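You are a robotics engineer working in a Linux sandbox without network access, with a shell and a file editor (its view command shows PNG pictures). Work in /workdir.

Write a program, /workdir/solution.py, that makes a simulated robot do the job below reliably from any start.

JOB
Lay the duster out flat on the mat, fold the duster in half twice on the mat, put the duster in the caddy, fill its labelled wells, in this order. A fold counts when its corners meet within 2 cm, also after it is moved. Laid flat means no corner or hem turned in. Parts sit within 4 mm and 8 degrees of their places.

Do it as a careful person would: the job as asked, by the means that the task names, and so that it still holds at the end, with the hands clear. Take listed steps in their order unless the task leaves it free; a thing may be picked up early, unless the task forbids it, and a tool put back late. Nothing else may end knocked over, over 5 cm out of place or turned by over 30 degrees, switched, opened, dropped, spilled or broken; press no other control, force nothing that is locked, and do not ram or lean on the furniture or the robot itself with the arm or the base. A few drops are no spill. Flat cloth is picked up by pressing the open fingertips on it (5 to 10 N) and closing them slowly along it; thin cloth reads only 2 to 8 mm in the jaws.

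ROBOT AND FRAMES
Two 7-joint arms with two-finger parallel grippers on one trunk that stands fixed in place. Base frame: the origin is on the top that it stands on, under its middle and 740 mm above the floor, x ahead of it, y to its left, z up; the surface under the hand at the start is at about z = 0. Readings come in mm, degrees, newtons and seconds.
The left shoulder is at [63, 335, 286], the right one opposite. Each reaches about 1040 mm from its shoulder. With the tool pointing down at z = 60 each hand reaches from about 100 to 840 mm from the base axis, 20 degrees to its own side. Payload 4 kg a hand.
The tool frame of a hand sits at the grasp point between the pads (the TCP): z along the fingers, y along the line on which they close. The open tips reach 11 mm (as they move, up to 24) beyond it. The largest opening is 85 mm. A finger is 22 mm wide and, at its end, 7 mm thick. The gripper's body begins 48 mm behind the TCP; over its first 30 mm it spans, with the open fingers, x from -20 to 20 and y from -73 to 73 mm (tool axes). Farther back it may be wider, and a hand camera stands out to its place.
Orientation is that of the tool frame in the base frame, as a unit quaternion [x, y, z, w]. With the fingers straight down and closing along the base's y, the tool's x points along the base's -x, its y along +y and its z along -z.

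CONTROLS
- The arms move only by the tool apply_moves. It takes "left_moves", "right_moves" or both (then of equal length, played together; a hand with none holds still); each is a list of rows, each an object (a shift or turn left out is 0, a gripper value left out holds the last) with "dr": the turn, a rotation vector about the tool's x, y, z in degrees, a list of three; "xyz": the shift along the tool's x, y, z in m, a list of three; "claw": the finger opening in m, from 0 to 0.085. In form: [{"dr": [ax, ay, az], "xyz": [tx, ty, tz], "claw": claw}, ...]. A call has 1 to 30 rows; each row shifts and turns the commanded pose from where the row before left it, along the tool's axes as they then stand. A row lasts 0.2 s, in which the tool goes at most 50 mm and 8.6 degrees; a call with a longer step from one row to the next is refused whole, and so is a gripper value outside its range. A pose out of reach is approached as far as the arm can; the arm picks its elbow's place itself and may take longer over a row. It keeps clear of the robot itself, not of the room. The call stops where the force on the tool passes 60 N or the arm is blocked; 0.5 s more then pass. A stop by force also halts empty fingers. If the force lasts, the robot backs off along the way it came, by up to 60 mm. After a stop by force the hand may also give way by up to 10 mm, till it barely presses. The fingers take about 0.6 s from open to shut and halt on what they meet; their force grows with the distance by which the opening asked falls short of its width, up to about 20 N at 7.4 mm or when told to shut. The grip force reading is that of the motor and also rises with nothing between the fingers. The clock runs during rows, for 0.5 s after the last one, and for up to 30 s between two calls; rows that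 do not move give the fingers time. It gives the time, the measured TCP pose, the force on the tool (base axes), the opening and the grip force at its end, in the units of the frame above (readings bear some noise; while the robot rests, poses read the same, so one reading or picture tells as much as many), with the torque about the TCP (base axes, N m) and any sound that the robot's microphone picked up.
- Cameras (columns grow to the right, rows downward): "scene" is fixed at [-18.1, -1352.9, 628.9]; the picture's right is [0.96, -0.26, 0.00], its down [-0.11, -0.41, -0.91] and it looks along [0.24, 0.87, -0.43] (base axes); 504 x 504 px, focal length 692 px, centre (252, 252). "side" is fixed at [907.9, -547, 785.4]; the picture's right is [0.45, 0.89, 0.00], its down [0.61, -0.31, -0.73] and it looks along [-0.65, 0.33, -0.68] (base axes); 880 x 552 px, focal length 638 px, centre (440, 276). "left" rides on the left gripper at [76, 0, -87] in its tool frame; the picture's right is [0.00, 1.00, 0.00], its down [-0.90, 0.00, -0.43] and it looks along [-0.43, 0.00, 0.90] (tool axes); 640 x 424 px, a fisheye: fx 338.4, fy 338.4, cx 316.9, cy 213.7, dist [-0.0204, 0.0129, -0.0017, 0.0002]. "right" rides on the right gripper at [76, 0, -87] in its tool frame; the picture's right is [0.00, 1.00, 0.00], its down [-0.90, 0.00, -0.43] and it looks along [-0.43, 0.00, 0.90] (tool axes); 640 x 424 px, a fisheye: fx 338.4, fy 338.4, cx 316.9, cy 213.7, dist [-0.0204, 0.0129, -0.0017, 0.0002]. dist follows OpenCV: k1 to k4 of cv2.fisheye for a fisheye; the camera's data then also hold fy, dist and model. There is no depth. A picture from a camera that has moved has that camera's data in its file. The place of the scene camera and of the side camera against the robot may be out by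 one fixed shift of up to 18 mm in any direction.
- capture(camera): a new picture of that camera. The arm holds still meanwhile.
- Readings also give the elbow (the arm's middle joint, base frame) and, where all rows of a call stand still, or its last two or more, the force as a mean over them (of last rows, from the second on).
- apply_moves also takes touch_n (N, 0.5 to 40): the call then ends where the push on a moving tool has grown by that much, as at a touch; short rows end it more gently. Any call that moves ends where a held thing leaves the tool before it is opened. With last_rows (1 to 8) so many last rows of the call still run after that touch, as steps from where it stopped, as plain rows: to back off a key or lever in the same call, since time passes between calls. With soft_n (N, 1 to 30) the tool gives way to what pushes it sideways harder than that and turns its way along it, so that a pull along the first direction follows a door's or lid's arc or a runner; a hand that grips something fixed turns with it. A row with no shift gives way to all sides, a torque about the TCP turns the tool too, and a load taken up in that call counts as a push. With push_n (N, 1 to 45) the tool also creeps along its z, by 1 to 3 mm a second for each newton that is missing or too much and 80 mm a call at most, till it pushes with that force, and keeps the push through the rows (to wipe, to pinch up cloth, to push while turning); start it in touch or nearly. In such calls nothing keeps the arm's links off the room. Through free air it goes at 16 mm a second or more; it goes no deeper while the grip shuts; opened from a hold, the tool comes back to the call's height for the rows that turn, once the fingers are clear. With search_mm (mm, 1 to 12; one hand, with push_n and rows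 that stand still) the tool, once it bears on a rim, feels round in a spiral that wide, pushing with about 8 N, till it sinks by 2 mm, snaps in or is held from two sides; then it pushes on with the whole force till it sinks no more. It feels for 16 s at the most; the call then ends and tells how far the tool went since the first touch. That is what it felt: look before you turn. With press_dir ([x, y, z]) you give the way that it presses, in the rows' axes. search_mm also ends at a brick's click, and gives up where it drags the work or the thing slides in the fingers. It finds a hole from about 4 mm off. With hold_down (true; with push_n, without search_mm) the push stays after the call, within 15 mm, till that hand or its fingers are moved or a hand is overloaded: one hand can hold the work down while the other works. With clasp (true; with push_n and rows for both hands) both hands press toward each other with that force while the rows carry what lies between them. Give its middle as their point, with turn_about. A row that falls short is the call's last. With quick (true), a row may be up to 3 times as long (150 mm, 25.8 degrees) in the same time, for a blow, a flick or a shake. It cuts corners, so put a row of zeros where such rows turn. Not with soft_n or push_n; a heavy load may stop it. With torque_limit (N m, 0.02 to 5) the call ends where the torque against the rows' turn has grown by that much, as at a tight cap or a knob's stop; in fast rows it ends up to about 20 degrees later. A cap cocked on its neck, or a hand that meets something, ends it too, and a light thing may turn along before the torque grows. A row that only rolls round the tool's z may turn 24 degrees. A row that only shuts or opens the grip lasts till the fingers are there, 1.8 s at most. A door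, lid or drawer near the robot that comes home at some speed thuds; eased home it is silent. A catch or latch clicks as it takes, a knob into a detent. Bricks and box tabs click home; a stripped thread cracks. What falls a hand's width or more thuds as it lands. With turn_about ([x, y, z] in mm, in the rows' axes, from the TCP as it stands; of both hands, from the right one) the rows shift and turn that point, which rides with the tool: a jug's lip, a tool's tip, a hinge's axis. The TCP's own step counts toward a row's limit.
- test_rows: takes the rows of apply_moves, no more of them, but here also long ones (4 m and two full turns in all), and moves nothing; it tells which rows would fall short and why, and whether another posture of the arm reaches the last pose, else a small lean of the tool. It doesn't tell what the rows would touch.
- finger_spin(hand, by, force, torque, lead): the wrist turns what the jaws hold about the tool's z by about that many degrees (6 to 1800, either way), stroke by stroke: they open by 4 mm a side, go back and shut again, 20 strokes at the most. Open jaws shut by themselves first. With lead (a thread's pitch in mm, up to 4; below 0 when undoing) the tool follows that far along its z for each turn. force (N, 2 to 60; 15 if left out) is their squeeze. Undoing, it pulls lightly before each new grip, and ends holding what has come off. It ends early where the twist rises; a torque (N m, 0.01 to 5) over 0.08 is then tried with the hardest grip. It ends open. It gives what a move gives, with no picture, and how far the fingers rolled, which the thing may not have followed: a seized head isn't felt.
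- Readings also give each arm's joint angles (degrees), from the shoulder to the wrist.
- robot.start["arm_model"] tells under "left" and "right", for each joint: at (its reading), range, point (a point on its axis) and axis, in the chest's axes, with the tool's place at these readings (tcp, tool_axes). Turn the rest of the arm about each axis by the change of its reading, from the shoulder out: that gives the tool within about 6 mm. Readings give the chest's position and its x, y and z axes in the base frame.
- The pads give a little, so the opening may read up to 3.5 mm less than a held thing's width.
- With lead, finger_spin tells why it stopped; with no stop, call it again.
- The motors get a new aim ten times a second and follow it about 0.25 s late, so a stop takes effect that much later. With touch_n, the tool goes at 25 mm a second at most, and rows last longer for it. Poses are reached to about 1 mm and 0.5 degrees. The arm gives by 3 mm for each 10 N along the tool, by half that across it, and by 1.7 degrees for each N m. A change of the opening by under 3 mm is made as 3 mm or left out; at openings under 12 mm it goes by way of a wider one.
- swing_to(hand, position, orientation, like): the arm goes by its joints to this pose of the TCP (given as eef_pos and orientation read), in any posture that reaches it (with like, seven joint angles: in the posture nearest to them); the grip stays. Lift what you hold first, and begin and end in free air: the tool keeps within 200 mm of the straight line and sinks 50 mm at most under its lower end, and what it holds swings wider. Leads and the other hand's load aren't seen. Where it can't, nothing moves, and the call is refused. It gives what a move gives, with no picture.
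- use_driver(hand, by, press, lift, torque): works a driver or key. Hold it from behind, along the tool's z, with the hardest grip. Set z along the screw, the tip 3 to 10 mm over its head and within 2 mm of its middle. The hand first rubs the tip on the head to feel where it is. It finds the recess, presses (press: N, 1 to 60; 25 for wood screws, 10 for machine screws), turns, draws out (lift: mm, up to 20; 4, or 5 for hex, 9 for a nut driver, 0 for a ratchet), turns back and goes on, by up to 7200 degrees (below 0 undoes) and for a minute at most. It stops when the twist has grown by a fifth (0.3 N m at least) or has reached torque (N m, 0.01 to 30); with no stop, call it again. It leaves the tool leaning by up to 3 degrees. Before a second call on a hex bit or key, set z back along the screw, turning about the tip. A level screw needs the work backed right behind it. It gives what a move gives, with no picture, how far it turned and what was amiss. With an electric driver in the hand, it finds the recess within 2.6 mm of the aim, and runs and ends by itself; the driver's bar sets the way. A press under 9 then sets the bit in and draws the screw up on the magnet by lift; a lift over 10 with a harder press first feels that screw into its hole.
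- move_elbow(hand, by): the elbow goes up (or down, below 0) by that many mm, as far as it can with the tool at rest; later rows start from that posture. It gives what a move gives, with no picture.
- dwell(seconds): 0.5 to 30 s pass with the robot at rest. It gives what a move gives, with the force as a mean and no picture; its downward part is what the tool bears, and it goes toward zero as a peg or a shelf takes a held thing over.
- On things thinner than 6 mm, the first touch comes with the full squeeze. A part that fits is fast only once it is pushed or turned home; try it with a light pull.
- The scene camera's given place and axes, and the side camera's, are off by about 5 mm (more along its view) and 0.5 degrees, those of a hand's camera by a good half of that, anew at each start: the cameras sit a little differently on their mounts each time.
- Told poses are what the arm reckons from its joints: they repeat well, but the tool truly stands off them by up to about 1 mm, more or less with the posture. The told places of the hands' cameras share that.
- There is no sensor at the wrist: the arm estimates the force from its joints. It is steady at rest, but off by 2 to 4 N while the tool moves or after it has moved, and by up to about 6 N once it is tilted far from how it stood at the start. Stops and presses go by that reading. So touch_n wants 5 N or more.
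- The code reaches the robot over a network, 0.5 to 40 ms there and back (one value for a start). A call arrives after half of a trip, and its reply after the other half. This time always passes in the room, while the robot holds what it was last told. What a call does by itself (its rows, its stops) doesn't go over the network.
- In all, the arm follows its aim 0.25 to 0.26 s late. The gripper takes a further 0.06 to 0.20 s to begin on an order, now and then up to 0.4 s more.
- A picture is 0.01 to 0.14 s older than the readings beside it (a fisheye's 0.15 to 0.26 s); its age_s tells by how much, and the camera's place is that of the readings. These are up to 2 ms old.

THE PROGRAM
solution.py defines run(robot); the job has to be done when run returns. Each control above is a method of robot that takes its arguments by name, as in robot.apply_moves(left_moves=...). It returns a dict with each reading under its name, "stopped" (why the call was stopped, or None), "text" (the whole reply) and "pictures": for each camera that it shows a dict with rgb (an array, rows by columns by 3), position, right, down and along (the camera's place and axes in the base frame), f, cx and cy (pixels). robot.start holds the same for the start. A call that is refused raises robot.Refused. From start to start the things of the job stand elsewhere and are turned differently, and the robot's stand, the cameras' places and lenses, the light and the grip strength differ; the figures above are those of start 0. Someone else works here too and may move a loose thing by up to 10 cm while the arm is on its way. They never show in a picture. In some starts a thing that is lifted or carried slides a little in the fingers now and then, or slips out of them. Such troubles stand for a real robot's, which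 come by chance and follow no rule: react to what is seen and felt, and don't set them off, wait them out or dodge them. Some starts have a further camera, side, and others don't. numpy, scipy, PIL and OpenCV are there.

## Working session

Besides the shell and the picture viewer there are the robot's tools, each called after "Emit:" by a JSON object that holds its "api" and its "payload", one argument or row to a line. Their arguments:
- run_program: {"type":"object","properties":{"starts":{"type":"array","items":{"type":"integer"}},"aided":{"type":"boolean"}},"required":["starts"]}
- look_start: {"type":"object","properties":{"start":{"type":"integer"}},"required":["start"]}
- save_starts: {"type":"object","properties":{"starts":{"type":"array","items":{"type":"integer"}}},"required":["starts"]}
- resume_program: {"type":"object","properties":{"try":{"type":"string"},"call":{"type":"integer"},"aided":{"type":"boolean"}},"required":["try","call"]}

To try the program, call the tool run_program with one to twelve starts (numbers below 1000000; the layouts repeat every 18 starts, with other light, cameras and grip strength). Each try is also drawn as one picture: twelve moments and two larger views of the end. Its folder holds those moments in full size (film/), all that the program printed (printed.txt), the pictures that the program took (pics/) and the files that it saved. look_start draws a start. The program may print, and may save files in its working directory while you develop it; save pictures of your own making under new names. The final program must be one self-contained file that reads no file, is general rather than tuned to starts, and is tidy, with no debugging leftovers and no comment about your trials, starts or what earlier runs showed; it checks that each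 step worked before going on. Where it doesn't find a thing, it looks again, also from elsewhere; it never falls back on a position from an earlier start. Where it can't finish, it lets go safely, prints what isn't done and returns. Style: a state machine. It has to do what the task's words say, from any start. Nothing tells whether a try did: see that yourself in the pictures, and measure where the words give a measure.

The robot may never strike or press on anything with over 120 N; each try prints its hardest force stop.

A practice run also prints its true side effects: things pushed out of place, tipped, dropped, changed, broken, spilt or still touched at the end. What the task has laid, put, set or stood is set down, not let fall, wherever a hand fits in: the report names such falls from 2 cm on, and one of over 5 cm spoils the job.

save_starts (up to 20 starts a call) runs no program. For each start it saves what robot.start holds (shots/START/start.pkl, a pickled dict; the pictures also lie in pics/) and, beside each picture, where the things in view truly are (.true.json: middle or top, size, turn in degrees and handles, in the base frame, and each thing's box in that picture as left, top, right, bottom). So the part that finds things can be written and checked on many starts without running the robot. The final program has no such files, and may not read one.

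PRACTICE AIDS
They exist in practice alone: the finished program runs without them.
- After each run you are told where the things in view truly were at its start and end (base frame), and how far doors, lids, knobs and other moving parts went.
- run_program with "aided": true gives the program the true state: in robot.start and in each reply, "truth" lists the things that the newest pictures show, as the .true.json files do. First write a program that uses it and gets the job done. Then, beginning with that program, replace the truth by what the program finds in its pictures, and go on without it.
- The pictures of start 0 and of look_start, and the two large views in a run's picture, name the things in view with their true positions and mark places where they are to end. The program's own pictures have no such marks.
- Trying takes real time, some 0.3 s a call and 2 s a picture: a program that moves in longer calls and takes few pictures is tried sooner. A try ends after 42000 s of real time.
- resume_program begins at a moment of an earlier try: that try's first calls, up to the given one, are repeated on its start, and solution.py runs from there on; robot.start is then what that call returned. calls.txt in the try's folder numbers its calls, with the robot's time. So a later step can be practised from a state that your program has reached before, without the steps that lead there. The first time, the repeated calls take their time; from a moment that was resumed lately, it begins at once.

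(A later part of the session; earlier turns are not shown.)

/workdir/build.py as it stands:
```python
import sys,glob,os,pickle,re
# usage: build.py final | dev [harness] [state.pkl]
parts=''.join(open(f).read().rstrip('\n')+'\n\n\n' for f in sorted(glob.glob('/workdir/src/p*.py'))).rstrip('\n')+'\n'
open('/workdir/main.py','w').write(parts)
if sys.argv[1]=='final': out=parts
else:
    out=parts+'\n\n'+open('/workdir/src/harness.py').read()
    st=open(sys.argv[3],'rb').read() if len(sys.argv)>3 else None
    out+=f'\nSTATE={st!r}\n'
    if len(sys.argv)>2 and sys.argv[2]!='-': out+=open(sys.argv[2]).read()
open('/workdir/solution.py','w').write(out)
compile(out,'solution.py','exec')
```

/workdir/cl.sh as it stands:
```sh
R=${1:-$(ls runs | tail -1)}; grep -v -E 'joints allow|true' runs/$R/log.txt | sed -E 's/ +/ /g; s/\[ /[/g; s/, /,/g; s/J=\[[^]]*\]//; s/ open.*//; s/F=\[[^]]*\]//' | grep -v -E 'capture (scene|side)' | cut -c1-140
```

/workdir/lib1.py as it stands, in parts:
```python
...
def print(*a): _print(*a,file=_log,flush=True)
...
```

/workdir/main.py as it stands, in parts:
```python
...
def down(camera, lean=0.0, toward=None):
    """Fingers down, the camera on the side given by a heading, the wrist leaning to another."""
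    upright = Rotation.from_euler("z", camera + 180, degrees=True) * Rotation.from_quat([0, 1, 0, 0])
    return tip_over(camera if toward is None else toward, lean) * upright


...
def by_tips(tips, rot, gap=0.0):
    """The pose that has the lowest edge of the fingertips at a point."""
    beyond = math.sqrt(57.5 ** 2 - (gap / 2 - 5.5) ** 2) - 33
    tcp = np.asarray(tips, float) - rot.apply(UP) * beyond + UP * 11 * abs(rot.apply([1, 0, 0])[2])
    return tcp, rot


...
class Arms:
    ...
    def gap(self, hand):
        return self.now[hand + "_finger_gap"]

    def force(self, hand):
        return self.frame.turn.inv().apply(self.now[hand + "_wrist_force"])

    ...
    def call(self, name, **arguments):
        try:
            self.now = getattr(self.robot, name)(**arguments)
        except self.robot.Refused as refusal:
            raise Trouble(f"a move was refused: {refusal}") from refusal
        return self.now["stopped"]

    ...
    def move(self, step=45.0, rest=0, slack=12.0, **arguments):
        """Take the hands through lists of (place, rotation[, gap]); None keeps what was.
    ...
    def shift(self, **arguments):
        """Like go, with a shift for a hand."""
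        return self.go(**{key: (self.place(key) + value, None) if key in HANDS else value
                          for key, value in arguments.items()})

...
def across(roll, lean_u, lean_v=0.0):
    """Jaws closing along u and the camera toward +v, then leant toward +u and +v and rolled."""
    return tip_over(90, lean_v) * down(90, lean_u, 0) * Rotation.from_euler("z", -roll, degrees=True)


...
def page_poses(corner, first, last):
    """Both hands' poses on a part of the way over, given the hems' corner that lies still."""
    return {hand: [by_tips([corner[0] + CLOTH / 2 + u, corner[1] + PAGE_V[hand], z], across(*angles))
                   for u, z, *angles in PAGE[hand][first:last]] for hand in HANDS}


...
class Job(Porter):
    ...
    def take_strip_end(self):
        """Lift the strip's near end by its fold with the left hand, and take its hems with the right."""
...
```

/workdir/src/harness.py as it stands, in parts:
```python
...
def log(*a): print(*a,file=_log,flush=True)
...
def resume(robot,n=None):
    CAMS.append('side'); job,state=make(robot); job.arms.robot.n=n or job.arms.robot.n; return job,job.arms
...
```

```bash
cd /workdir && cat pv.py mont.py tl.py | head -80; for s in 11 9; do echo "--- $s"; sh cl.sh 099_start$s | awk '/== fold_twice/{p=1} /== put_in/{p=0} p' | cut -c1-100; done
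```

```text
# plan view of the last right picture: pv.py RUN STATEFILE-RUN [reach] [u v] [picindex]
from tl import *
D='runs/'+sys.argv[1]; s=state('runs/'+sys.argv[2])
r=float(sys.argv[3]) if len(sys.argv)>3 else 250
m=[float(x) for x in sys.argv[4:6]] if len(sys.argv)>5 else [90,45]
fs=sorted(glob.glob(D+'/pics/*_right.png')); idx=[int(x) for x in sys.argv[6:]] or [-1]
out=[]
for i in idx:
    v=View(pic(fs[i]),s.frame,s.mount,s.white)
    p=Plan(v,[*m,0],r,5,r/(330 if len(idx)==1 else 260)); out.append(show(p.rgb,230))
cv2.imwrite('a.png',np.hstack(out))
import sys,cv2,numpy as np
def mont(files,out,cols,w=None,label=True):
    ims=[cv2.imread(f) if isinstance(f,str) else f for f in files]
    if w: ims=[cv2.resize(i,(w,int(i.shape[0]*w/i.shape[1])),interpolation=cv2.INTER_AREA) for i in ims]
    H=max(i.shape[0] for i in ims);W=max(i.shape[1] for i in ims)
    rows=(len(ims)+cols-1)//cols
    M=np.zeros((rows*H,cols*W,3),np.uint8)
    for k,i in enumerate(ims):
        r,c=divmod(k,cols); M[r*H:r*H+i.shape[0],c*W:c*W+i.shape[1]]=i
        if label and isinstance(files[k],str): cv2.putText(M,files[k][-34:],(c*W+3,r*H+14),0,0.45,(0,255,255),1)
    cv2.imwrite(out,M)
if __name__=='__main__':
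    mont(sys.argv[4:],sys.argv[1],int(sys.argv[2]),int(sys.argv[3]))
import json,glob,sys,time
from main import *
import main
from mont import mont
np.set_printoptions(precision=2,suppress=True,linewidth=200)
UV=Frame((110,-103,0),-45)
def pic(f):
    f=f.rsplit('.',1)[0]; c=json.load(open(f+'.json')); c['rgb']=cv2.imread(f+'.png')[...,::-1].copy(); return c
def pics(D,cam='right'): return [pic(f) for f in sorted(glob.glob(D+f'/pics/*_{cam}.png'))]
def truth(s):
    th={}
    for f in glob.glob(f'/workdir/shots/{s%18}/pics/*.true.json'):
        for t in json.load(open(f))['things']: th[t['name']+('_top' if 'top' in t else '')]=t
    return th
NAMES={'oil':'tool oil dropper','polish':'polish tin','grease':'grease stick','brush':'round brush'}
def show(rgb,g=200): return np.ascontiguousarray(np.clip(np.nan_to_num(rgb[...,::-1])*g,0,255).astype(np.uint8))
import pickle
def state(D,n=None):
    fs=sorted(glob.glob(D+'/state_*.pkl')); f=fs[-1] if n is None else [x for x in fs if f'state_{n:03d}' in x][0]
    nm,k,(d,fr,model)=pickle.load(open(f,'rb'))
    class S: pass
    s=S()
    for k,v in d.items():
        if isinstance(v,tuple) and v and isinstance(v[0],str) and v[0]=='obj': o=object.__new__(getattr(main,v[1])); o.__dict__=v[2]; v=o
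        setattr(s,k,v)
    s.frame=Frame(); s.frame.__dict__=fr; s.model=model
    s.view=lambda n,cam='right': View(pic(f'{D}/pics/{n:03d}_{cam}.png'),s.frame,s.mount if cam=='right' else np.zeros(6),s.white)
    return s
def job_of(D,n=None):
    s=state(D,n)
    class R: start=dict(s.model); Refused=Exception
    R.start.update({'right_eef_pos':s.frame.to_base([400,150,300]),'right_orientation':[0,1,0,0]})
    j=Job(R); j.arms.frame=s.frame
    for k,v in s.__dict__.items():
        if k not in('frame','model','view'): setattr(j,k,v)
    return j
--- 11
== fold_twice after call 100 rt=381 cpu=9
#101 t=196.8 ap l [231.6 204.6 128.1]  gap=58.2  
#101 t=196.8 ap r [336.1 129.3 108.8]  gap=85.1  
#102 t=198.2 ap l [262.5 205.8 31. ]  gap=58.2  
#103 t=201.8 ap l [237.8 205.4 28. ]  gap=1.9  
 own [[-99,44,6],[262,64,2],[269,71,1],[-91,53,3]] D 369/369
#104 t=204.5 ap l [217.4 180.7 138.4]  gap=1.9  
 own [[-70,43,6],[282,88,31],[293,91,12],[-64,52,3]] D 366/366
#105 capture right own [[-70,43,6],[282,88,31],[293,91,12],[-64,52,3]] D 366/366
 cloth_tip [291.7 92.9 6. ]
#106 t=206.8 ap r [274.8 86.8 33.8]  gap=70.4  
 own [[-70,43,6],[282,88,31],[288,90,15],[-64,52,3]] D 361/361
#107 t=208.5 ap r [274.6 87.2 33.6]  gap=2.6  
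 own [[-69,44,6],[268,88,36],[276,87,24],[-63,53,3]] D 348/349
#108 t=211.2 ap l [313.9 213.1 68.7]  gap=1.9  
#108 t=211.2 ap r [336.3 87.8 60.9]  gap=2.6  
 own [[-15,64,6],[333,95,59],[334,79,57],[-8,73,3]] D 349/353
#109 t=215.1 ap l [206.8 204.7 140.3]  gap=1.9  
#109 t=215.1 ap r [191.6 77.6 143.3]  gap=2.6  
 own [[-16,66,6],[188,83,139],[198,72,141],[-8,74,3]] D 214/253
#110 capture right own [[-16,66,6],[188,83,139],[198,72,141],[-8,74,3]] D 214/253
 cloth_tip [-12.4 69.3 8. ]
#111 t=220.0 ap l [57.6 216.6 78.9]  gap=1.9  
#111 t=220.0 ap r [35.5 91.2 73.1]  gap=2.6  
 own [[-16,66,6],[36,98,68],[39,83,73],[-8,74,3]] D 61/88
#112 capture right own [[-16,66,6],[36,98,68],[39,83,73],[-8,74,3]] D 61/88
 cloth_tip [-11.2 69.8 8. ]
#113 t=221.2 ap l [21.7 217.7 39.7]  gap=1.9  
#113 t=221.2 ap r [6.7 92.7 33.6]  gap=2.6  
 own [[-17,66,9],[8,100,28],[9,83,33],[-9,74,3]] D 41/46
#114 t=222.5 ap l [21.8 217.6 39.5]  gap=24.0  
#114 t=222.5 ap r [6.7 92.7 33.9]  gap=19.8  
 own [[-18,66,6],[1,100,25],[4,90,26],[-10,74,3]] D 38/43
#115 t=223.8 ap l [-26.7 220.8 47.8]  gap=24.0  
#115 t=223.8 ap r [-38.3 92.5 51.9]  gap=20.5  
 own [[-18,67,5],[-7,96,6],[-2,86,10],[-9,74,3]] D 31/31
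#116 t=224.9 ap l [-26.7 251.1 137.6]  gap=24.0  
#116 t=224.9 ap r [-38.5 72.7 102.5]  gap=20.5  
#117 t=227.9 ap l [-70.4 268.9 300.1]  gap=85.1  
#117 t=227.9 ap r [101.7 78.3 197.8]  gap=84.8  
#118 capture right own [[-18,67,5],[-7,96,6],[-2,86,10],[-9,74,3]] D 31/31
 cloth [[-14,67],[173,52],[167,235],[4,247]] sides [187.2 183.6 162.8 180.5] area 0.242 blunt [12.8 
--- 9
== fold_twice after call 107 rt=483 cpu=11
#108 t=226.2 ap l [232.4 210.5 128.2]  gap=58.4  
#108 t=226.2 ap r [336.2 131.5 109.5]  gap=85.2  
#109 t=227.7 ap l [261.1 208.4 31.1]  gap=58.4  
#110 t=231.2 ap l [238.2 207.7 26.7]  gap=2.8  
 own [[-98,43,5],[263,59,2],[270,72,1],[-91,51,3]] D 370/370
#111 t=233.9 ap l [215.2 183. 137. ]  gap=2.8  
 own [[-71,44,5],[271,120,8],[277,124,1],[-64,52,3]] D 357/357
#112 capture right own [[-71,44,5],[271,120,8],[277,124,1],[-64,52,3]] D 357/357
 cloth_tip [279.5 123. 6. ]
#113 t=236.1 ap r [264.2 120.4 32.1]  gap=70.4  
#114 t=238.4 ap r [264.4 120.6 32.4]  gap=3.6  
 own [[-66,42,5],[276,117,13],[263,119,21],[-59,51,3]] D 350/350
#115 t=241.2 ap l [315.3 212.9 70.5]  gap=2.8  
#115 t=241.2 ap r [337.3 94. 60.8]  gap=3.2  
 own [[-1,55,5],[335,72,57],[331,85,55],[6,63,3]] D 337/341
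#116 t=245.0 ap l [205.1 204.3 139.1]  gap=2.8  
#116 t=245.0 ap r [193.4 81.8 144.4]  gap=3.6  
 own [[-3,57,5],[207,66,140],[201,76,137],[5,64,3]] D 210/250
#117 capture right own [[-3,57,5],[207,66,140],[201,76,137],[5,64,3]] D 210/250
 cloth_tip [0.9 58.1 8. ]
#118 t=249.5 ap l [71.1 207.7 78.2]  gap=2.8  
#118 t=249.5 ap r [50.6 79.9 72.3]  gap=3.6  
 own [[-3,57,5],[59,61,71],[59,73,69],[5,64,3]] D 64/91
#119 capture right own [[-3,57,5],[59,61,71],[59,73,69],[5,64,3]] D 64/91
 cloth_tip [-2.1 58.6 8. ]
#120 t=250.6 ap l [32.9 209.4 40.3]  gap=2.8  
#120 t=250.6 ap r [16.4 82.7 34.5]  gap=3.6  
 own [[-8,57,4],[23,63,33],[24,75,31],[1,63,3]] D 37/46
#121 t=252.8 ap l [33.6 208.8 40.7]  gap=23.6  
#121 t=252.8 ap r [16.4 84.7 35.4]  gap=20.4  
 own [[-9,57,4],[9,66,36],[9,86,33],[1,63,3]] D 34/44
#122 t=254.1 ap l [-16.9 215.3 47. ]  gap=23.6  
#122 t=254.1 ap r [-30.2 79. 52. ]  gap=20.4  
 own [[-9,57,5],[-4,61,7],[4,77,8],[1,63,3]] D 24/24
#123 t=255.4 ap l [-16.6 245.2 137.5]  gap=23.6  
#123 t=255.4 ap r [-28.9 58.8 101.9]  gap=20.4  
 own [[-9,57,5],[-4,61,7],[4,77,8],[1,63,3]] D 24/24
#124 t=258.5 ap l [-71.6 269.1 299.8]  gap=85.2  
#124 t=258.5 ap r [103.5 82.3 198.7]  gap=85.2  
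#125 capture right own [[-9,57,5],[-4,61,7],[4,77,8],[1,63,3]] D 24/24
 cloth [[-6,57],[174,44],[175,233],[-2,232]] sides [180.7 188.8 177.4 175.7] area 0.251 blunt [14.1 
```

```bash
cd /workdir && python mont.py a.png 2 640 runs/099_start11/pics/105_right.png runs/099_start9/pics/112_right.png runs/099_start11/pics/112_right.png runs/099_start11/pics/118_right.png
```

```text
[ WARN:0@0.008] global loadsave.cpp:275 findDecoder imread_('runs/099_start11/pics/105_right.png'): can't open/read file: check file path/integrity
[ WARN:0@0.009] global loadsave.cpp:275 findDecoder imread_('runs/099_start9/pics/112_right.png'): can't open/read file: check file path/integrity
[ WARN:0@0.019] global loadsave.cpp:275 findDecoder imread_('runs/099_start11/pics/118_right.png'): can't open/read file: check file path/integrity
Traceback (most recent call last):
  File "/workdir/mont.py", line 13, in <module>
    mont(sys.argv[4:],sys.argv[1],int(sys.argv[2]),int(sys.argv[3]))
    ~~~~^^^^^^^^^^^^^^^^^^^^^^^^^^^^^^^^^^^^^^^^^^^^^^^^^^^^^^^^^^^^
  File "/workdir/mont.py", line 4, in mont
    if w: ims=[cv2.resize(i,(w,int(i.shape[0]*w/i.shape[1])),interpolation=cv2.INTER_AREA) for i in ims]
                                   ^^^^^^^
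AttributeError: 'NoneType' object has no attribute 'shape'
```

View /workdir/a.png

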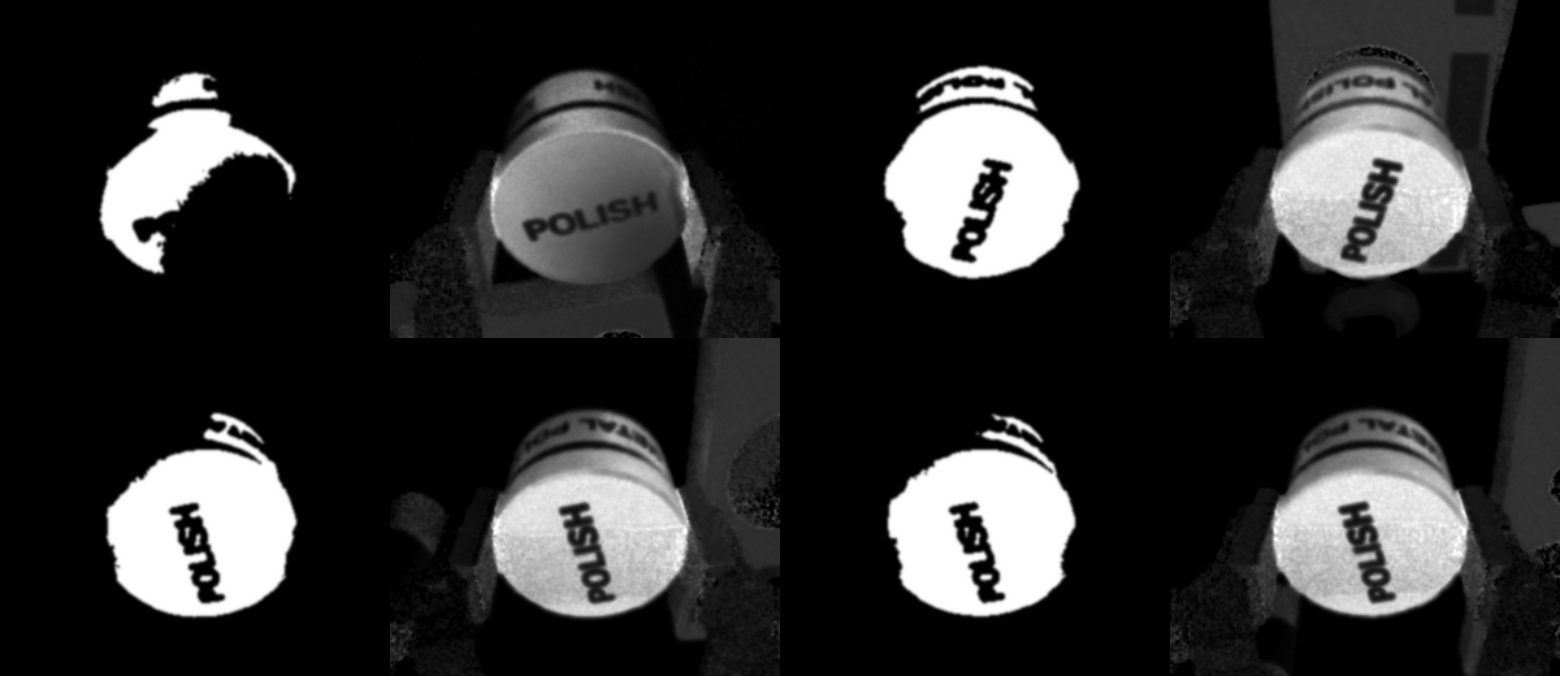

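```bash
cd /workdir && ls runs/099_start11/pics | head -40 | tr '\n' ' '; cat > pn.py <<'E'
# picture file of capture call n in a run
import re,glob
def pn(run,n):
    caps=[int(m.group(1)) for m in re.finditer(r'^#(\d+) capture right',open(f'/workdir/runs/{run}/log.txt').read(),re.M)]
    fs=sorted(glob.glob(f'/workdir/runs/{run}/pics/*_right.png'))
    return fs[len(fs)-len(caps)+caps.index(n)]
if __name__=='__main__':
    import sys
    print(' '.join(pn(*(lambda r,n:(r,int(n)))(*a.split(':'))) for a in sys.argv[1:]))
E
python mont.py a.png 2 640 $(python pn.py 099_start11:105 099_start9:112 099_start11:112 099_start11:118)
```

```text
000_left.json 000_left.png 000_right.json 000_right.png 000_scene.json 000_scene.png 000_side.json 000_side.png 001_right.json 001_right.png 003_right.json 003_right.png 006_right.json 006_right.png 008_right.json 008_right.png 011_right.json 011_right.png 015_right.json 015_right.png 017_right.json 017_right.png 024_right.json 024_right.png 027_right.json 027_right.png 034_right.json 034_right.png 040_right.json 040_right.png 043_right.json 043_right.png 045_right.json 045_right.png 052_right.json 052_right.png 058_right.json 058_right.png 061_right.json 061_right.png 
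```

View /workdir/a.png

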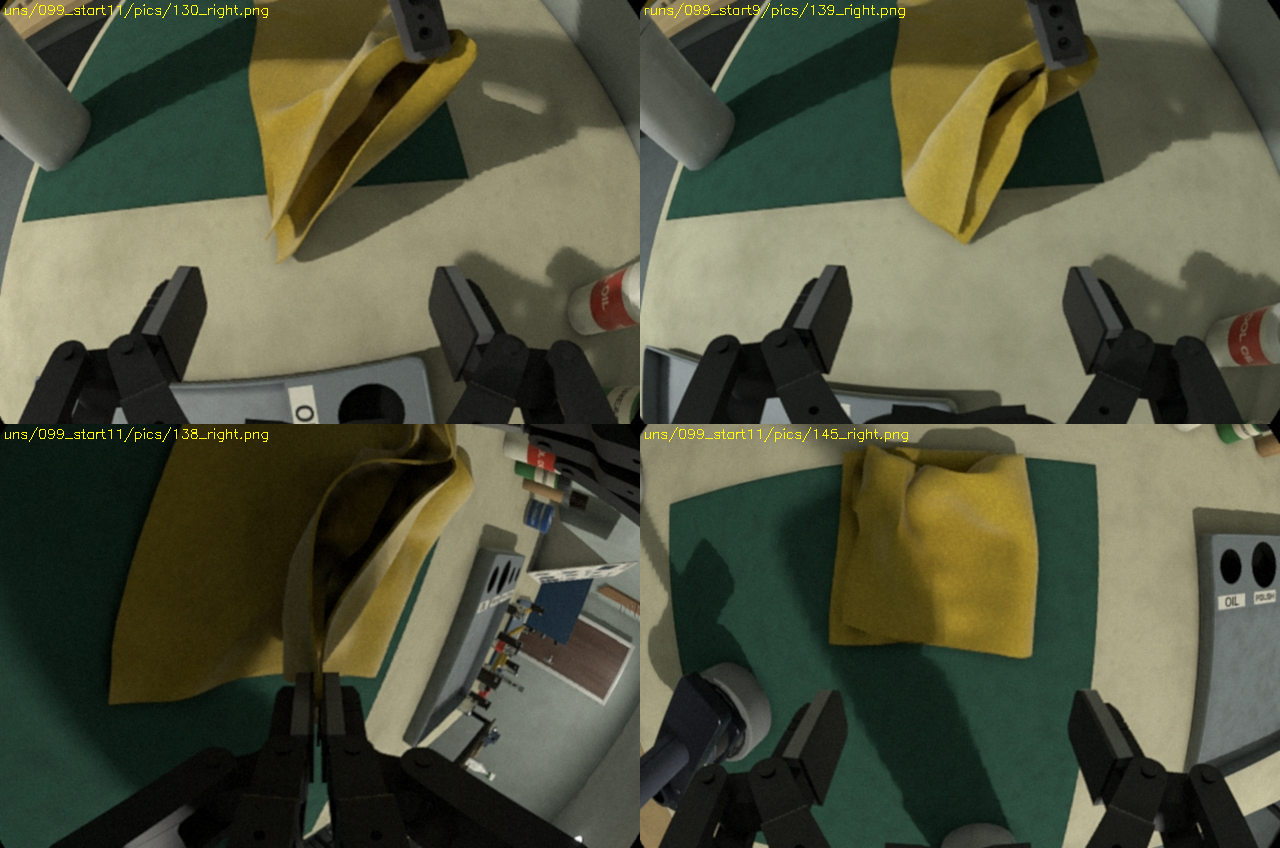

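```bash
cd /workdir && for i in $(seq 18 60); do echo "e$i: $(grep -E '^\s*#' e$i.py | head -2 | tr '\n' ' ' | cut -c1-150) [$(wc -l < e$i.py)]"; done; ls keep
```

```text
e18:  [25]
e19:  [16]
e20:  [12]
e21:  [22]
e22:  [28]
e23:  [26]
e24:  [23]
e25:  [20]
e26:  [25]
e27:  [31]
e28:  [19]
e29:  [38]
e30:  [32]
e31:  [36]
e32:  [25]
e33:  [15]
e34:  [6]
e35:  [24]
e36:  [20]
e37:  [18]
e38:  [28]
e39:  [40]
e40:  [33]
e41:  [19]
e42:  [19]
e43:  [18]
e44:  [4]
e45:  [16]
e46:  [8]
e47:  [12]
e48:  [5]
e49:  [37]
e50:  [22]
e51:  [10]
e52:  [5]
e53:  [26]
e54:  [27]
e55:  [11]
e56:  [19]
e57:  [9]
e58:  [11]
e59:  [5]
e60:  [10]
076_start1
p5_old.py
src_082
src_094
src_099
```

```bash
cd /workdir && cat x8.py | head -60; for r in 094_start0 094_start2 094_start5 094_start6 094_start7 099_start3 099_start8 099_start9 099_start10 099_start11; do echo "--- $r"; sh cl.sh $r | awk '/== fold_twice/{p=1} /== put_in/{p=0} p' | grep -E 'capture|ap r|ap l' | awk '/capture/{n++; if(n==1||n==3)print r "|" l "|" $0} /ap r/{r=$5" "$6" "$7" "$8} /ap l/{l=$5" "$6" "$7" "$8}' | sed -E 's/#[0-9]+ capture right own//; s/ D .*//'; done
```

```text
PATH=[(-150,150,55,-60),(-90,90,65,-80),(-30,28,65,-90),(30,-34,55,-90),(72,-77,22,-90)]
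@guarded
def run(robot):
    job,arms=resume(robot); self=job
    corners=self.shape.corners
    self.check_caddy(self.view_from(self.overhead(self.caddy.place(-90, 130), 300)))
    caddy = self.caddy
    outward = heading_of(corners[2] - corners[1]) - 90
    place = at(corners[2] - along(outward) * 10-along(outward+90)*20, 0)
    rot = down(outward + 90, 12, outward)
    arms.move(right=[(*by_tips(place + UP * 70, rot, 52), 52), by_tips(place + UP * 14, rot, 52)])
    arms.pinch(["right"], 52, inward=-along(outward))
    def over_tray(ahead, left, z, turn):
        return by_tips(caddy.place(ahead, left, z), down(caddy.heading + 90+turn, 20, caddy.heading+turn))
    arms.move(right=[by_tips(at(place+[30,-20,0],30),down(80,15,-10)),by_tips(at(place+[80,-75,0],40),down(60,18,-30))],step=20); arms.robot.capture(camera='scene')
    for p in PATH:
        arms.move(right=[over_tray(*p)],step=20); arms.robot.capture(camera='scene')
    arms.jaws(right=25)
    arms.shift(right=along(caddy.heading-90) * 15 + UP * 80); arms.robot.capture(camera='scene')
    view = self.view_from(self.overhead(caddy.place(0, 40), 330))
    find_cloth(view, caddy.middle, 250, 10)
--- 094_start0
[335. 130.5 109.9] gap=85.2|[216.7 182.3 140.8] gap=4.0| [[-71,45,4],[276,116,7],[276,129,1],[-60,54,3]]
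[49.6 87. 74.1] gap=2.5|[70. 213.3 78.3] gap=4.0| [[-7,59,4],[61,59,71],[62,62,86],[6,68,3]]
--- 094_start2
[334.9 128.8 110.1] gap=85.2|[214.7 180. 138.7] gap=6.0| [[-78,49,5],[255,127,3],[245,141,4],[-72,58,3]]
[71.2 70.6 73. ]|[90.7 198.5 78. ]| [[17,47,5],[70,46,80],[89,51,66],[23,54,3]]
--- 094_start5
[336.8 126.9 110.2] gap=85.2|[216.1 179.7 137.1] gap=3.6| [[-76,49,5],[257,129,5],[249,146,13],[-69,57,3]]
[67.4 66.8 72.8] gap=2.9|[87.8 196.3 77.5] gap=3.6| [[12,43,4],[67,46,83],[62,56,84],[18,49,3]]
--- 094_start6
[334.5 130.5 109.4] gap=85.1|[214.2 181.7 138.3] gap=3.0| [[-70,45,6],[278,107,25],[279,115,20],[-64,54,3]]
[65.5 78.5 73.6] gap=2.3|[84.5 207. 79.1] gap=3.0| [[11,55,6],[62,62,83],[59,66,86],[18,63,3]]
--- 094_start7
[334. 132.7 110.4] gap=85.2|[212. 182.9 136.2] gap=4.0| [[-78,45,5],[270,112,8],[279,115,1],[-71,49,3]]
[45.8 88. 72.3] gap=2.4|[65.4 216.7 78.2] gap=3.6| [[-8,66,5],[58,72,67],[54,66,75],[0,69,3]]
--- 099_start3
[336.2 126.4 109.1] gap=85.3|[214. 179. 136.8] gap=4.1| [[-75,42,5],[270,112,6],[277,115,1],[-69,51,3]]
[51.5 84.1 73.1] gap=2.4|[71.7 212.8 79. ]| [[-4,62,4],[61,62,73],[62,59,77],[4,69,3]]
--- 099_start8
[331.4 129.5 110.8] gap=85.1|[208.3 179.9 138.3] gap=4.5| [[-80,49,4],[247,129,3],[238,139,4],[-76,58,3]]
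[72.5 70.2 73.1] gap=2.9|[92.8 200.7 76.9] gap=4.5| [[18,48,4],[65,52,87],[82,57,71],[23,57,3]]
--- 099_start9
[336.2 131.5 109.5] gap=85.2|[215.2 183. 137. ]| [[-71,44,5],[271,120,8],[277,124,1],[-64,52,3]]
[50.6 79.9 72.3] gap=3.6|[71.1 207.7 78.2] gap=2.8| [[-3,57,5],[59,61,71],[59,73,69],[5,64,3]]
--- 099_start10
[336.6 132.5 109.9] gap=85.3|[214. 184.5 137. ]| [[-71,43,4],[277,112,4],[283,119,1],[-66,51,3]]
[51. 90.3 74.5] gap=2.3|[72.4 218.5 78.1] gap=3.6| [[-3,66,4],[62,68,71],[55,68,80],[4,74,3]]
--- 099_start11
[336.1 129.3 108.8] gap=85.1|[217.4 180.7 138.4] gap=1.9| [[-70,43,6],[282,88,31],[293,91,12],[-64,52,3]]
[35.5 91.2 73.1] gap=2.6|[57.6 216.6 78.9] gap=1.9| [[-16,66,6],[36,98,68],[39,83,73],[-8,74,3]]
```

```bash
cd /workdir && for i in 21 26 29 32 36 39; do echo "## e$i"; cut -c1-170 e$i.py | head -24; done
```

```text
## e21
def run(robot):
    b=Bot(robot)
    c=b.duster(robot.start)
    m=np.array([77,141,0]);S=128;op=56
    RL=ori(90,10);RR=ori(90)
    def W(*ws,op=0):
        o={'left':[],'right':[]}
        for u,v,z in ws:
            l,r=pair([u,v,z],-90,S);o['left'].append((tcp(l,RL,op),RL));o['right'].append((tcp(r,RR,op),RR))
        return o
    b.go(left=([77,230,150],RL,op),right=([130,50,150],RR,op))
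    b.path(**W((77,141,60),(77,141,9),op=op))
    rows=[{}]*3+[{'claw':g/1000} for g in list(range(op-5,11,-5))+[0]]+[{}]*4
    b.call('apply_moves',HANDS,left_moves=rows,right_moves=rows,push_n=7);b.duster()
    b.cap('left','right')
    b.path(**W((77,141,100),(77,141,195)),step=20)
    b.cap('side','right','left')
    b.path(**W((25,141,190),(75,141,135),(150,141,65),(205,141,14)),step=20)
    b.cap('side')
    b.go(left=(None,None,45),right=(None,None,45),pad=1);b.duster()
    b.go(left=(b.pose('left')[0]+[0,14,80],None,60),right=(b.pose('right')[0]+[0,0,80],None,60))
    top(b)
## e26
def run(robot):
    b=Bot(robot)
    c=b.duster(robot.start)
    P0=np.array([271,222,0.]);P1=np.array([-84,218,0.]);M0=np.array([270,46,0.]);M1=np.array([-86,46,0.])
    RL=ori(135,8,45);RR=ori(45,5,-45)
    b.go(right=([260,50,150],RR,36))
    b.swing('left',[255,215,150],RL)
    edgegrip(b,'left',P0,45,RL,40,33,zs=4)
    edgegrip(b,'right',M0,-45,RR,36,29,zs=4)
    b.cap('left','right')
    l0=P0-hv(45)*33;l1=P1-hv(135)*33;r0=M0-hv(-45)*29;r1=M1-hv(-135)*29
    L=[];Rr=[]
    for s,z,ll,lr in[(.08,40,8,4),(.3,105,8,0),(.5,130,10,0),(.72,105,15,4),(.92,45,22,9),(1,12,25,12)]:
        RL=ori(135-90*s,ll,45+55*min(1,2*s));RR=ori(45+90*s,lr,-45 if s<.5 else 0)
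        L.append((tcp(l0+(l1-l0)*s+Z*z,RL),RL));Rr.append((tcp(r0+(r1-r0)*s+Z*z,RR),RR))
    b.path(left=L[:3],right=Rr[:3],step=20)
    b.cap('side')
    b.path(left=L[3:],right=Rr[3:],step=20)
    b.cap('side','left')
    b.go(left=(None,None,30),right=(None,None,24),pad=1);b.duster()
    pl=b.pose('left')[0];pr=b.pose('right')[0]
    b.path(left=[(pl+hv(135)*15+Z*10,None),(pl+hv(120)*20+Z*80,None)],right=[(pr+Z*10,None),(pr+[15,0,80],None)])
    b.cap('left','right')
    b.go(right=([330,60,250],ori(45,10)),left=([0,200,250],ori(0)))
## e29
def run(robot):
    b=Bot(robot)
    c=b.duster(robot.start)
    R=ori(45)
    p=np.array([-70,214,0.])
    b.path(left=[(p+Z*150,R,0),(tcp(p+Z*14,R),R)])
    b.call('apply_moves',['left'],left_moves=[{}]*12,push_n=8);b.duster()
    b.go(left=(p+Z*110,R,30),pad=2);c=b.duster()
    b.cap('left')
    t=c[0]*[1,1,0]
    pinch2(b,'left',t-hv(135)*30,R,30,push=5,zs=10)
    b.cap('left')
    q=b.pose('left')[0];d=np.array([-83,222,0])-t
    b.path(left=[(q+Z*12,None),(q+d+Z*12,None),(q+d+Z*2,None)],step=10);b.duster()
    b.go(left=(None,None,34),pad=1);b.duster()
    b.go(left=(q+Z*90,None));b.duster()
    b.cap('left')
    b.go(left=([-80,230,400],ori(0,-5),85))
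    Oc=np.array([99,48,0]);out=-45
    R=ori(45,6,out)
    b.go(right=(Oc+[0,0,130],R,50))
    b.cap('right')
    edgegrip(b,'right',Oc,out,R,50,38,zs=8)
    b.cap('right')
## e32
def run(robot):
    b=Bot(robot)
    c=b.duster(robot.start)
    b.go(left=([-150,230,420],ori(0,-10),85))
    p=np.array([-14,141,0]);R=ori(90)
    b.go(right=(p+[0,-40,170],R,60))
    b.cap('right')
    b.path(right=[(tcp(p+Z*60,R,60),R),(tcp(p+Z*10,R,60),R)])
    b.cap('right')
    b.go(right=(tcp(p+Z*8,R,0),R,0),pad=3);b.duster()
    b.cap('right')
    b.path(right=WP((0,141,60,90),(70,141,160,90),(130,141,230,90)),step=25);b.duster()
    b.cap('side','right')
    m=np.array([497,-100,0]);a=-11;e=hv(a+90)
    def at(s,z,l=0): q=m+e*s; return (q[0],q[1],z,a,l,a+90)
    b.path(right=WP((300,40,235,50),(420,-150,230,10),at(-190,215)),step=30);b.duster()
    b.cap('side')
    b.path(right=WP(at(-130,190),at(-60,150),at(10,100)),step=20);b.duster()
    b.cap('side')
    b.path(right=WP(at(55,55,5),at(88,20,10)),step=20);b.duster()
    b.cap('side')
    b.go(right=(None,None,30),pad=1);b.duster()
    b.go(right=(b.pose('right')[0]+e*10+Z*80,None,60))
    b.go(right=([470,-100,260],ori(a)))
## e36
def run(robot):
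    b=Bot(robot)
    c=b.duster(robot.start)
    RL=ori(160);op=40
    b.go(right=([400,100,200],ori(90,30,0),30))
    b.swing('left',[220,214,170],RL)
    b.path(left=[(tcp([220,214,60],RL,op),RL,op),(tcp([220,214,9],RL,op),RL)])
    b.cap('left')
    squeeze2(b,{'left':hv(250)},op,push=6,lead=0,follow=.5)
    b.cap('left')
    b.go(left=(tcp([220,205,75],RL),RL),step=20);b.duster()
    R=ori(90,50,0);g=26
    b.path(right=[(low([300,150,30],R,g),R,g),(low([275,150,4],R,g),R)],step=30)
    b.cap('right','side')
    b.go(right=(low([228,150,4],R,g),R),step=15);b.duster()
    b.cap('right','side')
    b.go(right=(low([228,75,4],R,g),R),step=15);b.duster()
    b.cap('right','side')
    b.go(right=(None,None,0),pad=2);b.duster()
    b.cap('right','side')
## e39
def run(robot):
    b=Bot(robot)
    c=b.duster(robot.start)
    b.go(left=([-60,150,300],ori(0)))
    p=np.array([360,175,32.]);R=ori(58,35)
    b.swing('right',p+Z*130,R);b.go(right=(None,None,78))
    b.go(right=(p,R));b.go(right=(None,None,0),pad=3)
    q=np.array([520,200,32.]);R2=ori(45,10)
    b.path(right=[(p+Z*40,R),(q+Z*40,R),(q,R)]);b.go(right=(None,None,78),pad=2)
    b.path(right=[(q+Z*120,R),([300,100,250],ori(0),36)])
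    A,Bc,C,D=named(c)
    l0=(A+D)/2;r0=(Bc+C)/2;a=hd(r0-l0);e=hv(a)
    l0=l0+e*45;r0=r0-e*24;S=np.linalg.norm(r0-l0);m=(l0+r0)/2
    R=ori(a)
    b.go(left=(l0+[20,20,170],R,36),right=(r0+Z*150,R,36))
    b.path(left=[(tcp(l0+Z*6,R,36),R)],right=[(tcp(r0+Z*6,R,36),R)])
    squeeze(b,HANDS,36)
    R=ori(0)
    def W(*ws):
        o={'left':[],'right':[]}
        for u,v,z in ws:
            l,r=pair([u,v,z],0,S-2);o['left'].append((tcp(l,R),R));o['right'].append((tcp(r,R),R))
        return o
    b.path(**W((105,m[1],100),(110,m[1],195)),step=25);b.duster()
```

```bash
cd /workdir && for pat in 'low(\[228,75,4\]' 'edgegrip(b,.right.,M0' 'W((77,141,100)'; do for f in $(grep -l "$pat" runs/0[0-7]*/solution.py 2>/dev/null); do d=$(dirname $f); echo "== $d $pat"; grep -h -i -E 'own|corn' $d/log.txt $d/printed.txt 2>/dev/null | sed -E 's/ +/ /g; s/, /,/g' | cut -c1-110 | tail -7; done; done; cat e37.py e38.py | cut -c1-150
```

```text
== runs/043_start4 low(\[228,75,4\]
 duster [ 89.1 148.5 15. ] own [[282,81,6],[276,89,1],[-78,57,3],[-70,52,7]] D (361,361) open 0.46 top 88.0 {}
 duster [ 87.7 148.5 15. ] own [[270,106,3],[276,93,1],[-78,57,3],[-70,52,7]] D (356,356) open 0.46 top 88.0 {
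 duster [ 87.7 148.5 15. ] own [[270,106,3],[276,93,1],[-78,57,3],[-70,52,7]] D (356,356) open 0.46 top 88.0 {
 duster [ 87. 147.8 14. ] own [[244,77,5],[274,89,1],[-78,57,3],[-70,52,7]] D (354,354) open 0.46 top 87.0 {}
 duster [ 87. 147.8 14. ] own [[244,77,5],[274,89,1],[-78,57,3],[-70,52,7]] D (354,354) open 0.46 top 87.0 {}
 duster [ 87. 147.8 14. ] own [[238,74,7],[276,93,1],[-78,57,3],[-70,52,7]] D (356,356) open 0.46 top 87.0 {}
 duster [ 87. 147.8 14. ] own [[238,74,7],[276,93,1],[-78,57,3],[-70,52,7]] D (356,356) open 0.46 top 87.0 {}
== runs/033_start4 edgegrip(b,.right.,M0
 duster [ 93.3 131.5 5. ] own [[252,197,1],[244,207,16],[-77,218,4],[-78,211,3]] open 0.49 top 18.0 {}
 duster [ 93.3 131.5 5. ] own [[252,197,1],[244,207,16],[-77,218,4],[-78,211,3]] open 0.49 top 18.0 {}
 duster [ 47.4 128. 35. ] own [[163,80,3],[91,209,139],[-78,218,4],[-79,211,3]] open 0.33 top 141.0 {}
 duster [ 14.1 125.9 14. ] own [[111,98,5],[-11,212,76],[-78,218,4],[-79,211,3]] open 0.26 top 76.0 {}
 duster [ 12. 126.6 9. ] own [[110,99,5],[-7,209,12],[-79,218,4],[-79,211,3]] open 0.26 top 50.0 {}
 duster [ 12. 126.6 9. ] own [[110,99,5],[-7,209,12],[-79,218,4],[-79,211,3]] open 0.26 top 50.0 {}
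 duster [ 12. 126.6 9. ] own [[110,99,5],[-7,209,12],[-79,218,4],[-79,211,3]] open 0.26 top 50.0 {}
== runs/025_start4 W((77,141,100)
 duster [ 72.1 134.4 5. ] own [[256,49,13],[251,56,1],[-103,54,3],[-96,48,7]] open 0.51 top 18.0 {}
 duster [ 74.2 132.2 5. ] own [[231,45,15],[230,52,3],[-78,49,3],[-68,42,7]] open 0.44 top 27.0 {}
 duster [ 74.2 132.2 5. ] own [[231,45,15],[230,52,3],[-78,49,3],[-68,42,7]] open 0.44 top 27.0 {}
 duster [ 75.7 132.2 125. ] own [[89,17,71],[78,64,28],[66,63,29],[62,45,51]] open 0.07 top 212.0 {}
 duster [142.8 132.9 9. ] own [[95,18,4],[48,66,3],[45,66,5],[59,49,9]] open 0.26 top 32.0 {}
 duster [142.8 132.9 8. ] own [[95,18,3],[47,66,3],[45,66,5],[59,48,9]] open 0.28 top 39.0 {}
 duster [144.2 132.9 8. ] own [[95,18,3],[47,66,3],[45,66,5],[59,48,8]] open 0.3 top 28.0 {}
== runs/026_start4 W((77,141,100)
 duster [ 72.1 134.4 5. ] own [[256,49,13],[251,56,1],[-103,54,3],[-96,48,7]] open 0.51 top 18.0 {}
 duster [ 72.1 134.4 5. ] own [[237,46,14],[240,55,3],[-93,58,3],[-81,48,6]] open 0.47 top 21.0 {}
 duster [ 72.1 134.4 5. ] own [[237,46,14],[240,55,3],[-93,58,3],[-81,48,6]] open 0.47 top 21.0 {}
 duster [ 71.4 160.5 111. ] own [[92,55,31],[120,115,3],[57,129,3],[56,81,30]] open 0.12 top 207.0 {}
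 duster [123. 157. 12.] own [[71,44,4],[78,112,3],[39,129,3],[39,69,3]] open 0.29 top 29.0 {}
 duster [119.5 156.3 11. ] own [[72,41,3],[80,112,3],[36,128,3],[38,66,3]] open 0.3 top 37.0 {}
 duster [120.2 157. 11. ] own [[72,41,3],[80,112,3],[36,128,3],[38,66,3]] open 0.31 top 35.0 {}
== runs/027_start4 W((77,141,100)
 duster [ 70. 133.6 6. ] own [[235,52,14],[231,56,3],[-85,47,3],[-78,41,7]] open 0.46 top 36.0 {}
 duster [ 68.6 132.2 7. ] own [[225,54,14],[230,66,3],[-74,38,3],[-62,32,7]] open 0.44 top 36.0 {}
 duster [ 68.6 132.2 7. ] own [[225,54,14],[230,66,3],[-74,38,3],[-62,32,7]] open 0.44 top 36.0 {}
 duster [ 73.5 132.9 124. ] own [[86,57,42],[72,83,27],[65,37,34],[61,37,48]] open 0.07 top 217.0 {}
 duster [139.3 130.8 9. ] own [[121,52,3],[47,80,3],[52,30,3],[62,30,6]] open 0.25 top 39.0 {}
 duster [142.1 129.4 8. ] own [[123,51,3],[49,78,3],[54,28,3],[65,28,6]] open 0.28 top 33.0 {}
 duster [143.5 129.4 8. ] own [[123,51,3],[49,78,3],[55,28,3],[65,28,6]] open 0.29 top 24.0 {}
def run(robot):
    b=Bot(robot)
    c=b.duster(robot.start)
    R=ori(90);RL=ori(90,8)
    b.go(left=([-60,260,170],RL,36),right=([100,90,170],R,32))
    pinch2(b,'right',np.array([80,72]),R,op=32,push=5,zs=5)
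    b.go(right=(tcp([80,72,14],R),R));b.go(right=(tcp([80,93,12],R),R),step=10);b.duster()
    b.go(right=(None,None,32),pad=1)
    b.go(right=([80,75,110],R,36))
    c=b.cap('right')
    u0=(c[1,0]+c[2,0])/2;vr=(c[1,1]+c[2,1])/2+0
    b.go(left=([u0,230,110],RL),right=([u0,vr,110],R))
    b.path(left=[(tcp([u0,205,9],RL,36),RL)],right=[(tcp([u0,vr,7],R,36),R)])
    b.cap('right')
    squeeze(b,HANDS,36)
    b.cap('right')
    lay2(b,u0,205,vr+3,ll=8)
    top(b)
def run(robot):
    b=Bot(robot)
    p=np.array([360,175,32.]);R=ori(58,35)
    b.swing('right',p+Z*130,R);b.go(right=(None,None,78))
    b.go(right=(p,R));b.go(right=(None,None,0),pad=3)
    q=np.array([640,180,32.]);R2=ori(36,35)
    b.path(right=[(p+Z*60,R),(q+Z*60,R2),(q,R2)]);b.go(right=(None,None,78),pad=2)
    b.path(right=[(q+Z*200,R2),([400,100,250],ori(90,30,0),70)])
    RL=ori(165);op=40
    b.swing('left',[220,214,170],RL)
    b.path(left=[(tcp([220,214,60],RL,op),RL,op),(tcp([220,214,9],RL,op),RL)])
    squeeze2(b,{'left':hv(255)},op,push=6,lead=0,follow=.5)
    RL=ori(175,22)
    b.go(left=(tcp([205,175,110],RL),RL),step=20);b.duster()
    R=ori(160,50,0)
    b.path(right=[([340,165,130],R,80)],step=30)
    b.cap('right','side')
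    b.go(right=([285,165,85],R,80),step=20)
    b.cap('right')
    b.go(right=([240,165,58],R,80),step=15);b.duster()
    b.cap('right','side')
    b.go(right=(None,None,22),pad=1);b.duster()
    b.cap('right')
    R=ori(135,50,0)
    b.go(right=([238,125,35],R),left=(tcp([205,190,145],RL),RL),step=12);b.duster()
    b.cap('right','side')
    b.go(right=(None,None,0),pad=2);b.duster()
    b.cap('right','side')
```

```bash
cd /workdir && cat > x9.py <<'E'
@guarded
def run(robot):
    job,arms=resume(robot); self=job
    self.take_strip_end()
    corner = np.array([5.0, 67.0, 0.0])
    poses = page_poses(corner, 0, 1)
    arms.move(right=[([285, 105, 45], down(130, 50, 0)), *poses["right"]],
              left=[by_tips([270, 200, 90], across(0, -22)), *poses["left"]], step=20)
    arms.call('dwell',seconds=0.5); arms.robot.capture(camera='right')
    for i in range(8):
        arms.shift(right=[0,-5,0],rest=2)
        log('   forces',arms.force('left'),arms.force('right'),arms.gap('left'),arms.gap('right'))
        if i in(3,5,7): arms.robot.capture(camera='right')
E
python build.py dev x9.py runs/099_start11/state_100_fold_twice.pkl
```

```text
(no output)
```

Emit:
{"api": "resume_program", "payload": {
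  "try": "099_start11",
  "call": 100,
  "aided": true
}}

```text
start 11: the program ran to its end; ended at 221 s after 21 calls; force stops 0; side effects: duster is still touched; picture: runs/100_start11/film.png
truly, at the start (base frame, mm): duster middle [464.0, -454.0, 17.0], its own corners [[320.0, -486.0, 12.0], [483.0, -606.0, 5.0], [583.0, -480.0, 5.0], [428.0, -313.0, 5.0]], 35% lying open; mat top [110.0, -103.0, 2.0], turned 45.0 degrees; caddy top [461.0, -454.0, 4.0], turned 52.0 degrees; caddy middle [485.0, -423.0, 13.0], turned -38.0 degrees; tool oil dropper middle [174.0, -433.0, 54.0], turned -163.0 degrees; polish tin middle [370.0, -238.0, 23.0], turned 126.0 degrees; grease stick middle [277.0, -375.0, 40.0], turned 76.0 degrees; round brush middle [311.0, -289.0, 53.0], turned -53.0 degrees; deep twenty-four socket middle [584.0, -682.0, 33.0], turned -57.0 degrees; short thirty-two socket middle [524.0, -744.0, 19.0], turned 151.0 degrees; spark plug socket middle [641.0, -624.0, 32.0], turned -66.0 degrees; tall socket extension middle [638.0, -740.0, 63.0], turned -75.0 degrees; deep eighteen socket middle [576.0, -797.0, 33.0], turned 165.0 degrees; deep twenty-seven socket middle [698.0, -679.0, 33.0], turned -60.0 degrees; drive adaptor middle [705.0, -565.0, 20.0], turned -58.0 degrees; short twenty-four socket middle [756.0, -619.0, 19.0], turned 175.0 degrees
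truly, at the end (base frame, mm): duster middle [335.0, -133.0, 13.0], its own corners [[150.0, -53.0, 5.0], [393.0, -303.0, 67.0], [377.0, -308.0, 58.0], [159.0, -47.0, 3.0]], 48% lying open; mat top [110.0, -103.0, 2.0], turned 45.0 degrees; caddy top [461.0, -453.0, 4.0], turned 52.0 degrees; caddy middle [484.0, -422.0, 13.0], turned -38.0 degrees; tool oil dropper middle [578.0, -127.0, 54.0], turned 167.0 degrees; polish tin middle [729.0, -316.0, 23.0], turned 126.0 degrees; grease stick middle [628.0, -179.0, 40.0], turned 17.0 degrees; round brush middle [682.0, -231.0, 53.0], turned -55.0 degrees; spark plug socket middle [641.0, -624.0, 32.0], turned -66.0 degrees; drive adaptor middle [705.0, -565.0, 20.0], turned -58.0 degrees; deep twenty-four socket middle [584.0, -682.0, 33.0], turned -57.0 degrees
```

```bash
cd /workdir; sh cl.sh 100_start11 | cut -c1-100; python mont.py a.png 2 560 $(ls runs/100_start11/pics/*_right.png | tail -4)
```

```text
#101 t=196.8 ap l [232.1 204.8 127.7]  gap=58.2  
#101 t=196.8 ap r [335.9 129.2 108.9]  gap=85.1  
 own [[-104,46,6],[256,44,2],[262,54,1],[-96,54,3]] D 366/366
#102 t=198.1 ap l [262.5 205.1 32.2]  gap=58.2  
#103 t=201.7 ap l [235.1 205.6 27.9]  gap=3.2  
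 own [[-99,44,6],[262,66,2],[267,74,1],[-92,52,3]] D 367/368
#104 t=204.4 ap l [218.6 180.6 139. ]  gap=1.9  
 own [[-67,43,6],[283,81,39],[295,91,12],[-61,52,3]] D 365/365
#105 capture right own [[-67,43,6],[283,81,39],[295,91,12],[-61,52,3]] D 365/365
 cloth_tip [293.8 93.6 6. ]
#106 t=206.9 ap r [277.5 86.8 33. ]  gap=70.4  
 own [[-67,43,6],[282,80,39],[291,90,14],[-61,52,3]] D 361/361
#107 t=208.6 ap r [277.5 87. 33. ]  gap=2.6  
 own [[-67,45,6],[281,88,40],[279,87,24],[-60,53,3]] D 351/352
#108 t=211.3 ap l [314.4 213.4 70.1]  gap=1.9  
#108 t=211.3 ap r [336.4 89. 61.6]  gap=2.6  
 own [[-6,60,4],[341,95,67],[334,81,58],[-4,71,3]] D 349/355
#109 t=212.3 dw l [314. 213.3 70.1]  gap=1.9  
#109 t=212.3 dw r [336.3 89.1 61.4]  gap=2.6  
 own [[-6,60,4],[341,95,66],[334,81,58],[-4,71,3]] D 349/354
#110 capture right own [[-6,60,4],[341,95,66],[334,81,58],[-4,71,3]] D 349/354
#111 t=213.5 ap r [335.9 84.6 61.3]  gap=2.6  
 own [[-6,60,5],[341,91,66],[333,76,58],[-4,71,3]] D 349/354
 forces [-0.6 -1.9 -1. ] [1.3 3.7 -0.9] 1.9 2.6
#112 t=214.6 ap r [335.6 79.1 61.3]  gap=2.6  
 own [[-6,60,5],[341,85,66],[333,70,58],[-4,71,3]] D 348/353
 forces [-0.6 -2.1 -1.1] [1.7 4.6 0.6] 1.9 2.6
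#113 t=215.7 ap r [335.9 74.2 61.2]  gap=2.6  
 own [[-7,61,5],[341,81,66],[333,66,58],[-5,71,3]] D 348/354
 forces [-0.6 -2.3 -1. ] [1.7 4. 0.1] 1.9 2.6
#114 t=216.9 ap r [336.4 69.3 60.8]  gap=2.6  
 own [[-6,62,5],[342,76,66],[334,61,57],[-4,72,3]] D 348/353
 forces [-0.7 -3.3 -1. ] [1.8 4.8 -0.1] 1.9 2.6
#115 capture right own [[-6,62,5],[342,76,66],[334,61,57],[-4,72,3]] D 348/353
#116 t=218.0 ap r [336.2 64.8 61.8]  gap=2.6  
 own [[-7,62,5],[341,71,67],[333,56,58],[-5,73,3]] D 348/353
 forces [-1. -4. -0.2] [1.8 6.8 -0.3] 1.9 2.6
#117 t=219.1 ap r [335.7 60.1 61.8]  gap=2.6  
 own [[-8,63,5],[341,66,67],[333,52,58],[-5,73,3]] D 349/354
 forces [-0.9 -5.9 -1.3] [1.9 8.4 -0.1] 1.9 2.6
#118 capture right own [[-8,63,5],[341,66,67],[333,52,58],[-5,73,3]] D 349/354
#119 t=220.3 ap r [335.8 56.5 61.9]  gap=2.6  
 own [[-8,63,5],[341,62,67],[333,47,58],[-4,74,3]] D 349/354
 forces [-0.8 -6.1 -0.9] [1.5 10.2 -0.1] 1.9 2.6
#120 t=221.4 ap r [336.2 52.7 61.8]  gap=2.6  
 own [[-7,64,5],[342,59,67],[334,44,58],[-5,74,3]] D 349/354
 forces [1. -8.5 -0.7] [1.1 12.4 0. ] 1.9 2.6
#121 capture right own [[-7,64,5],[342,59,67],[334,44,58],[-5,74,3]] D 349/354
```

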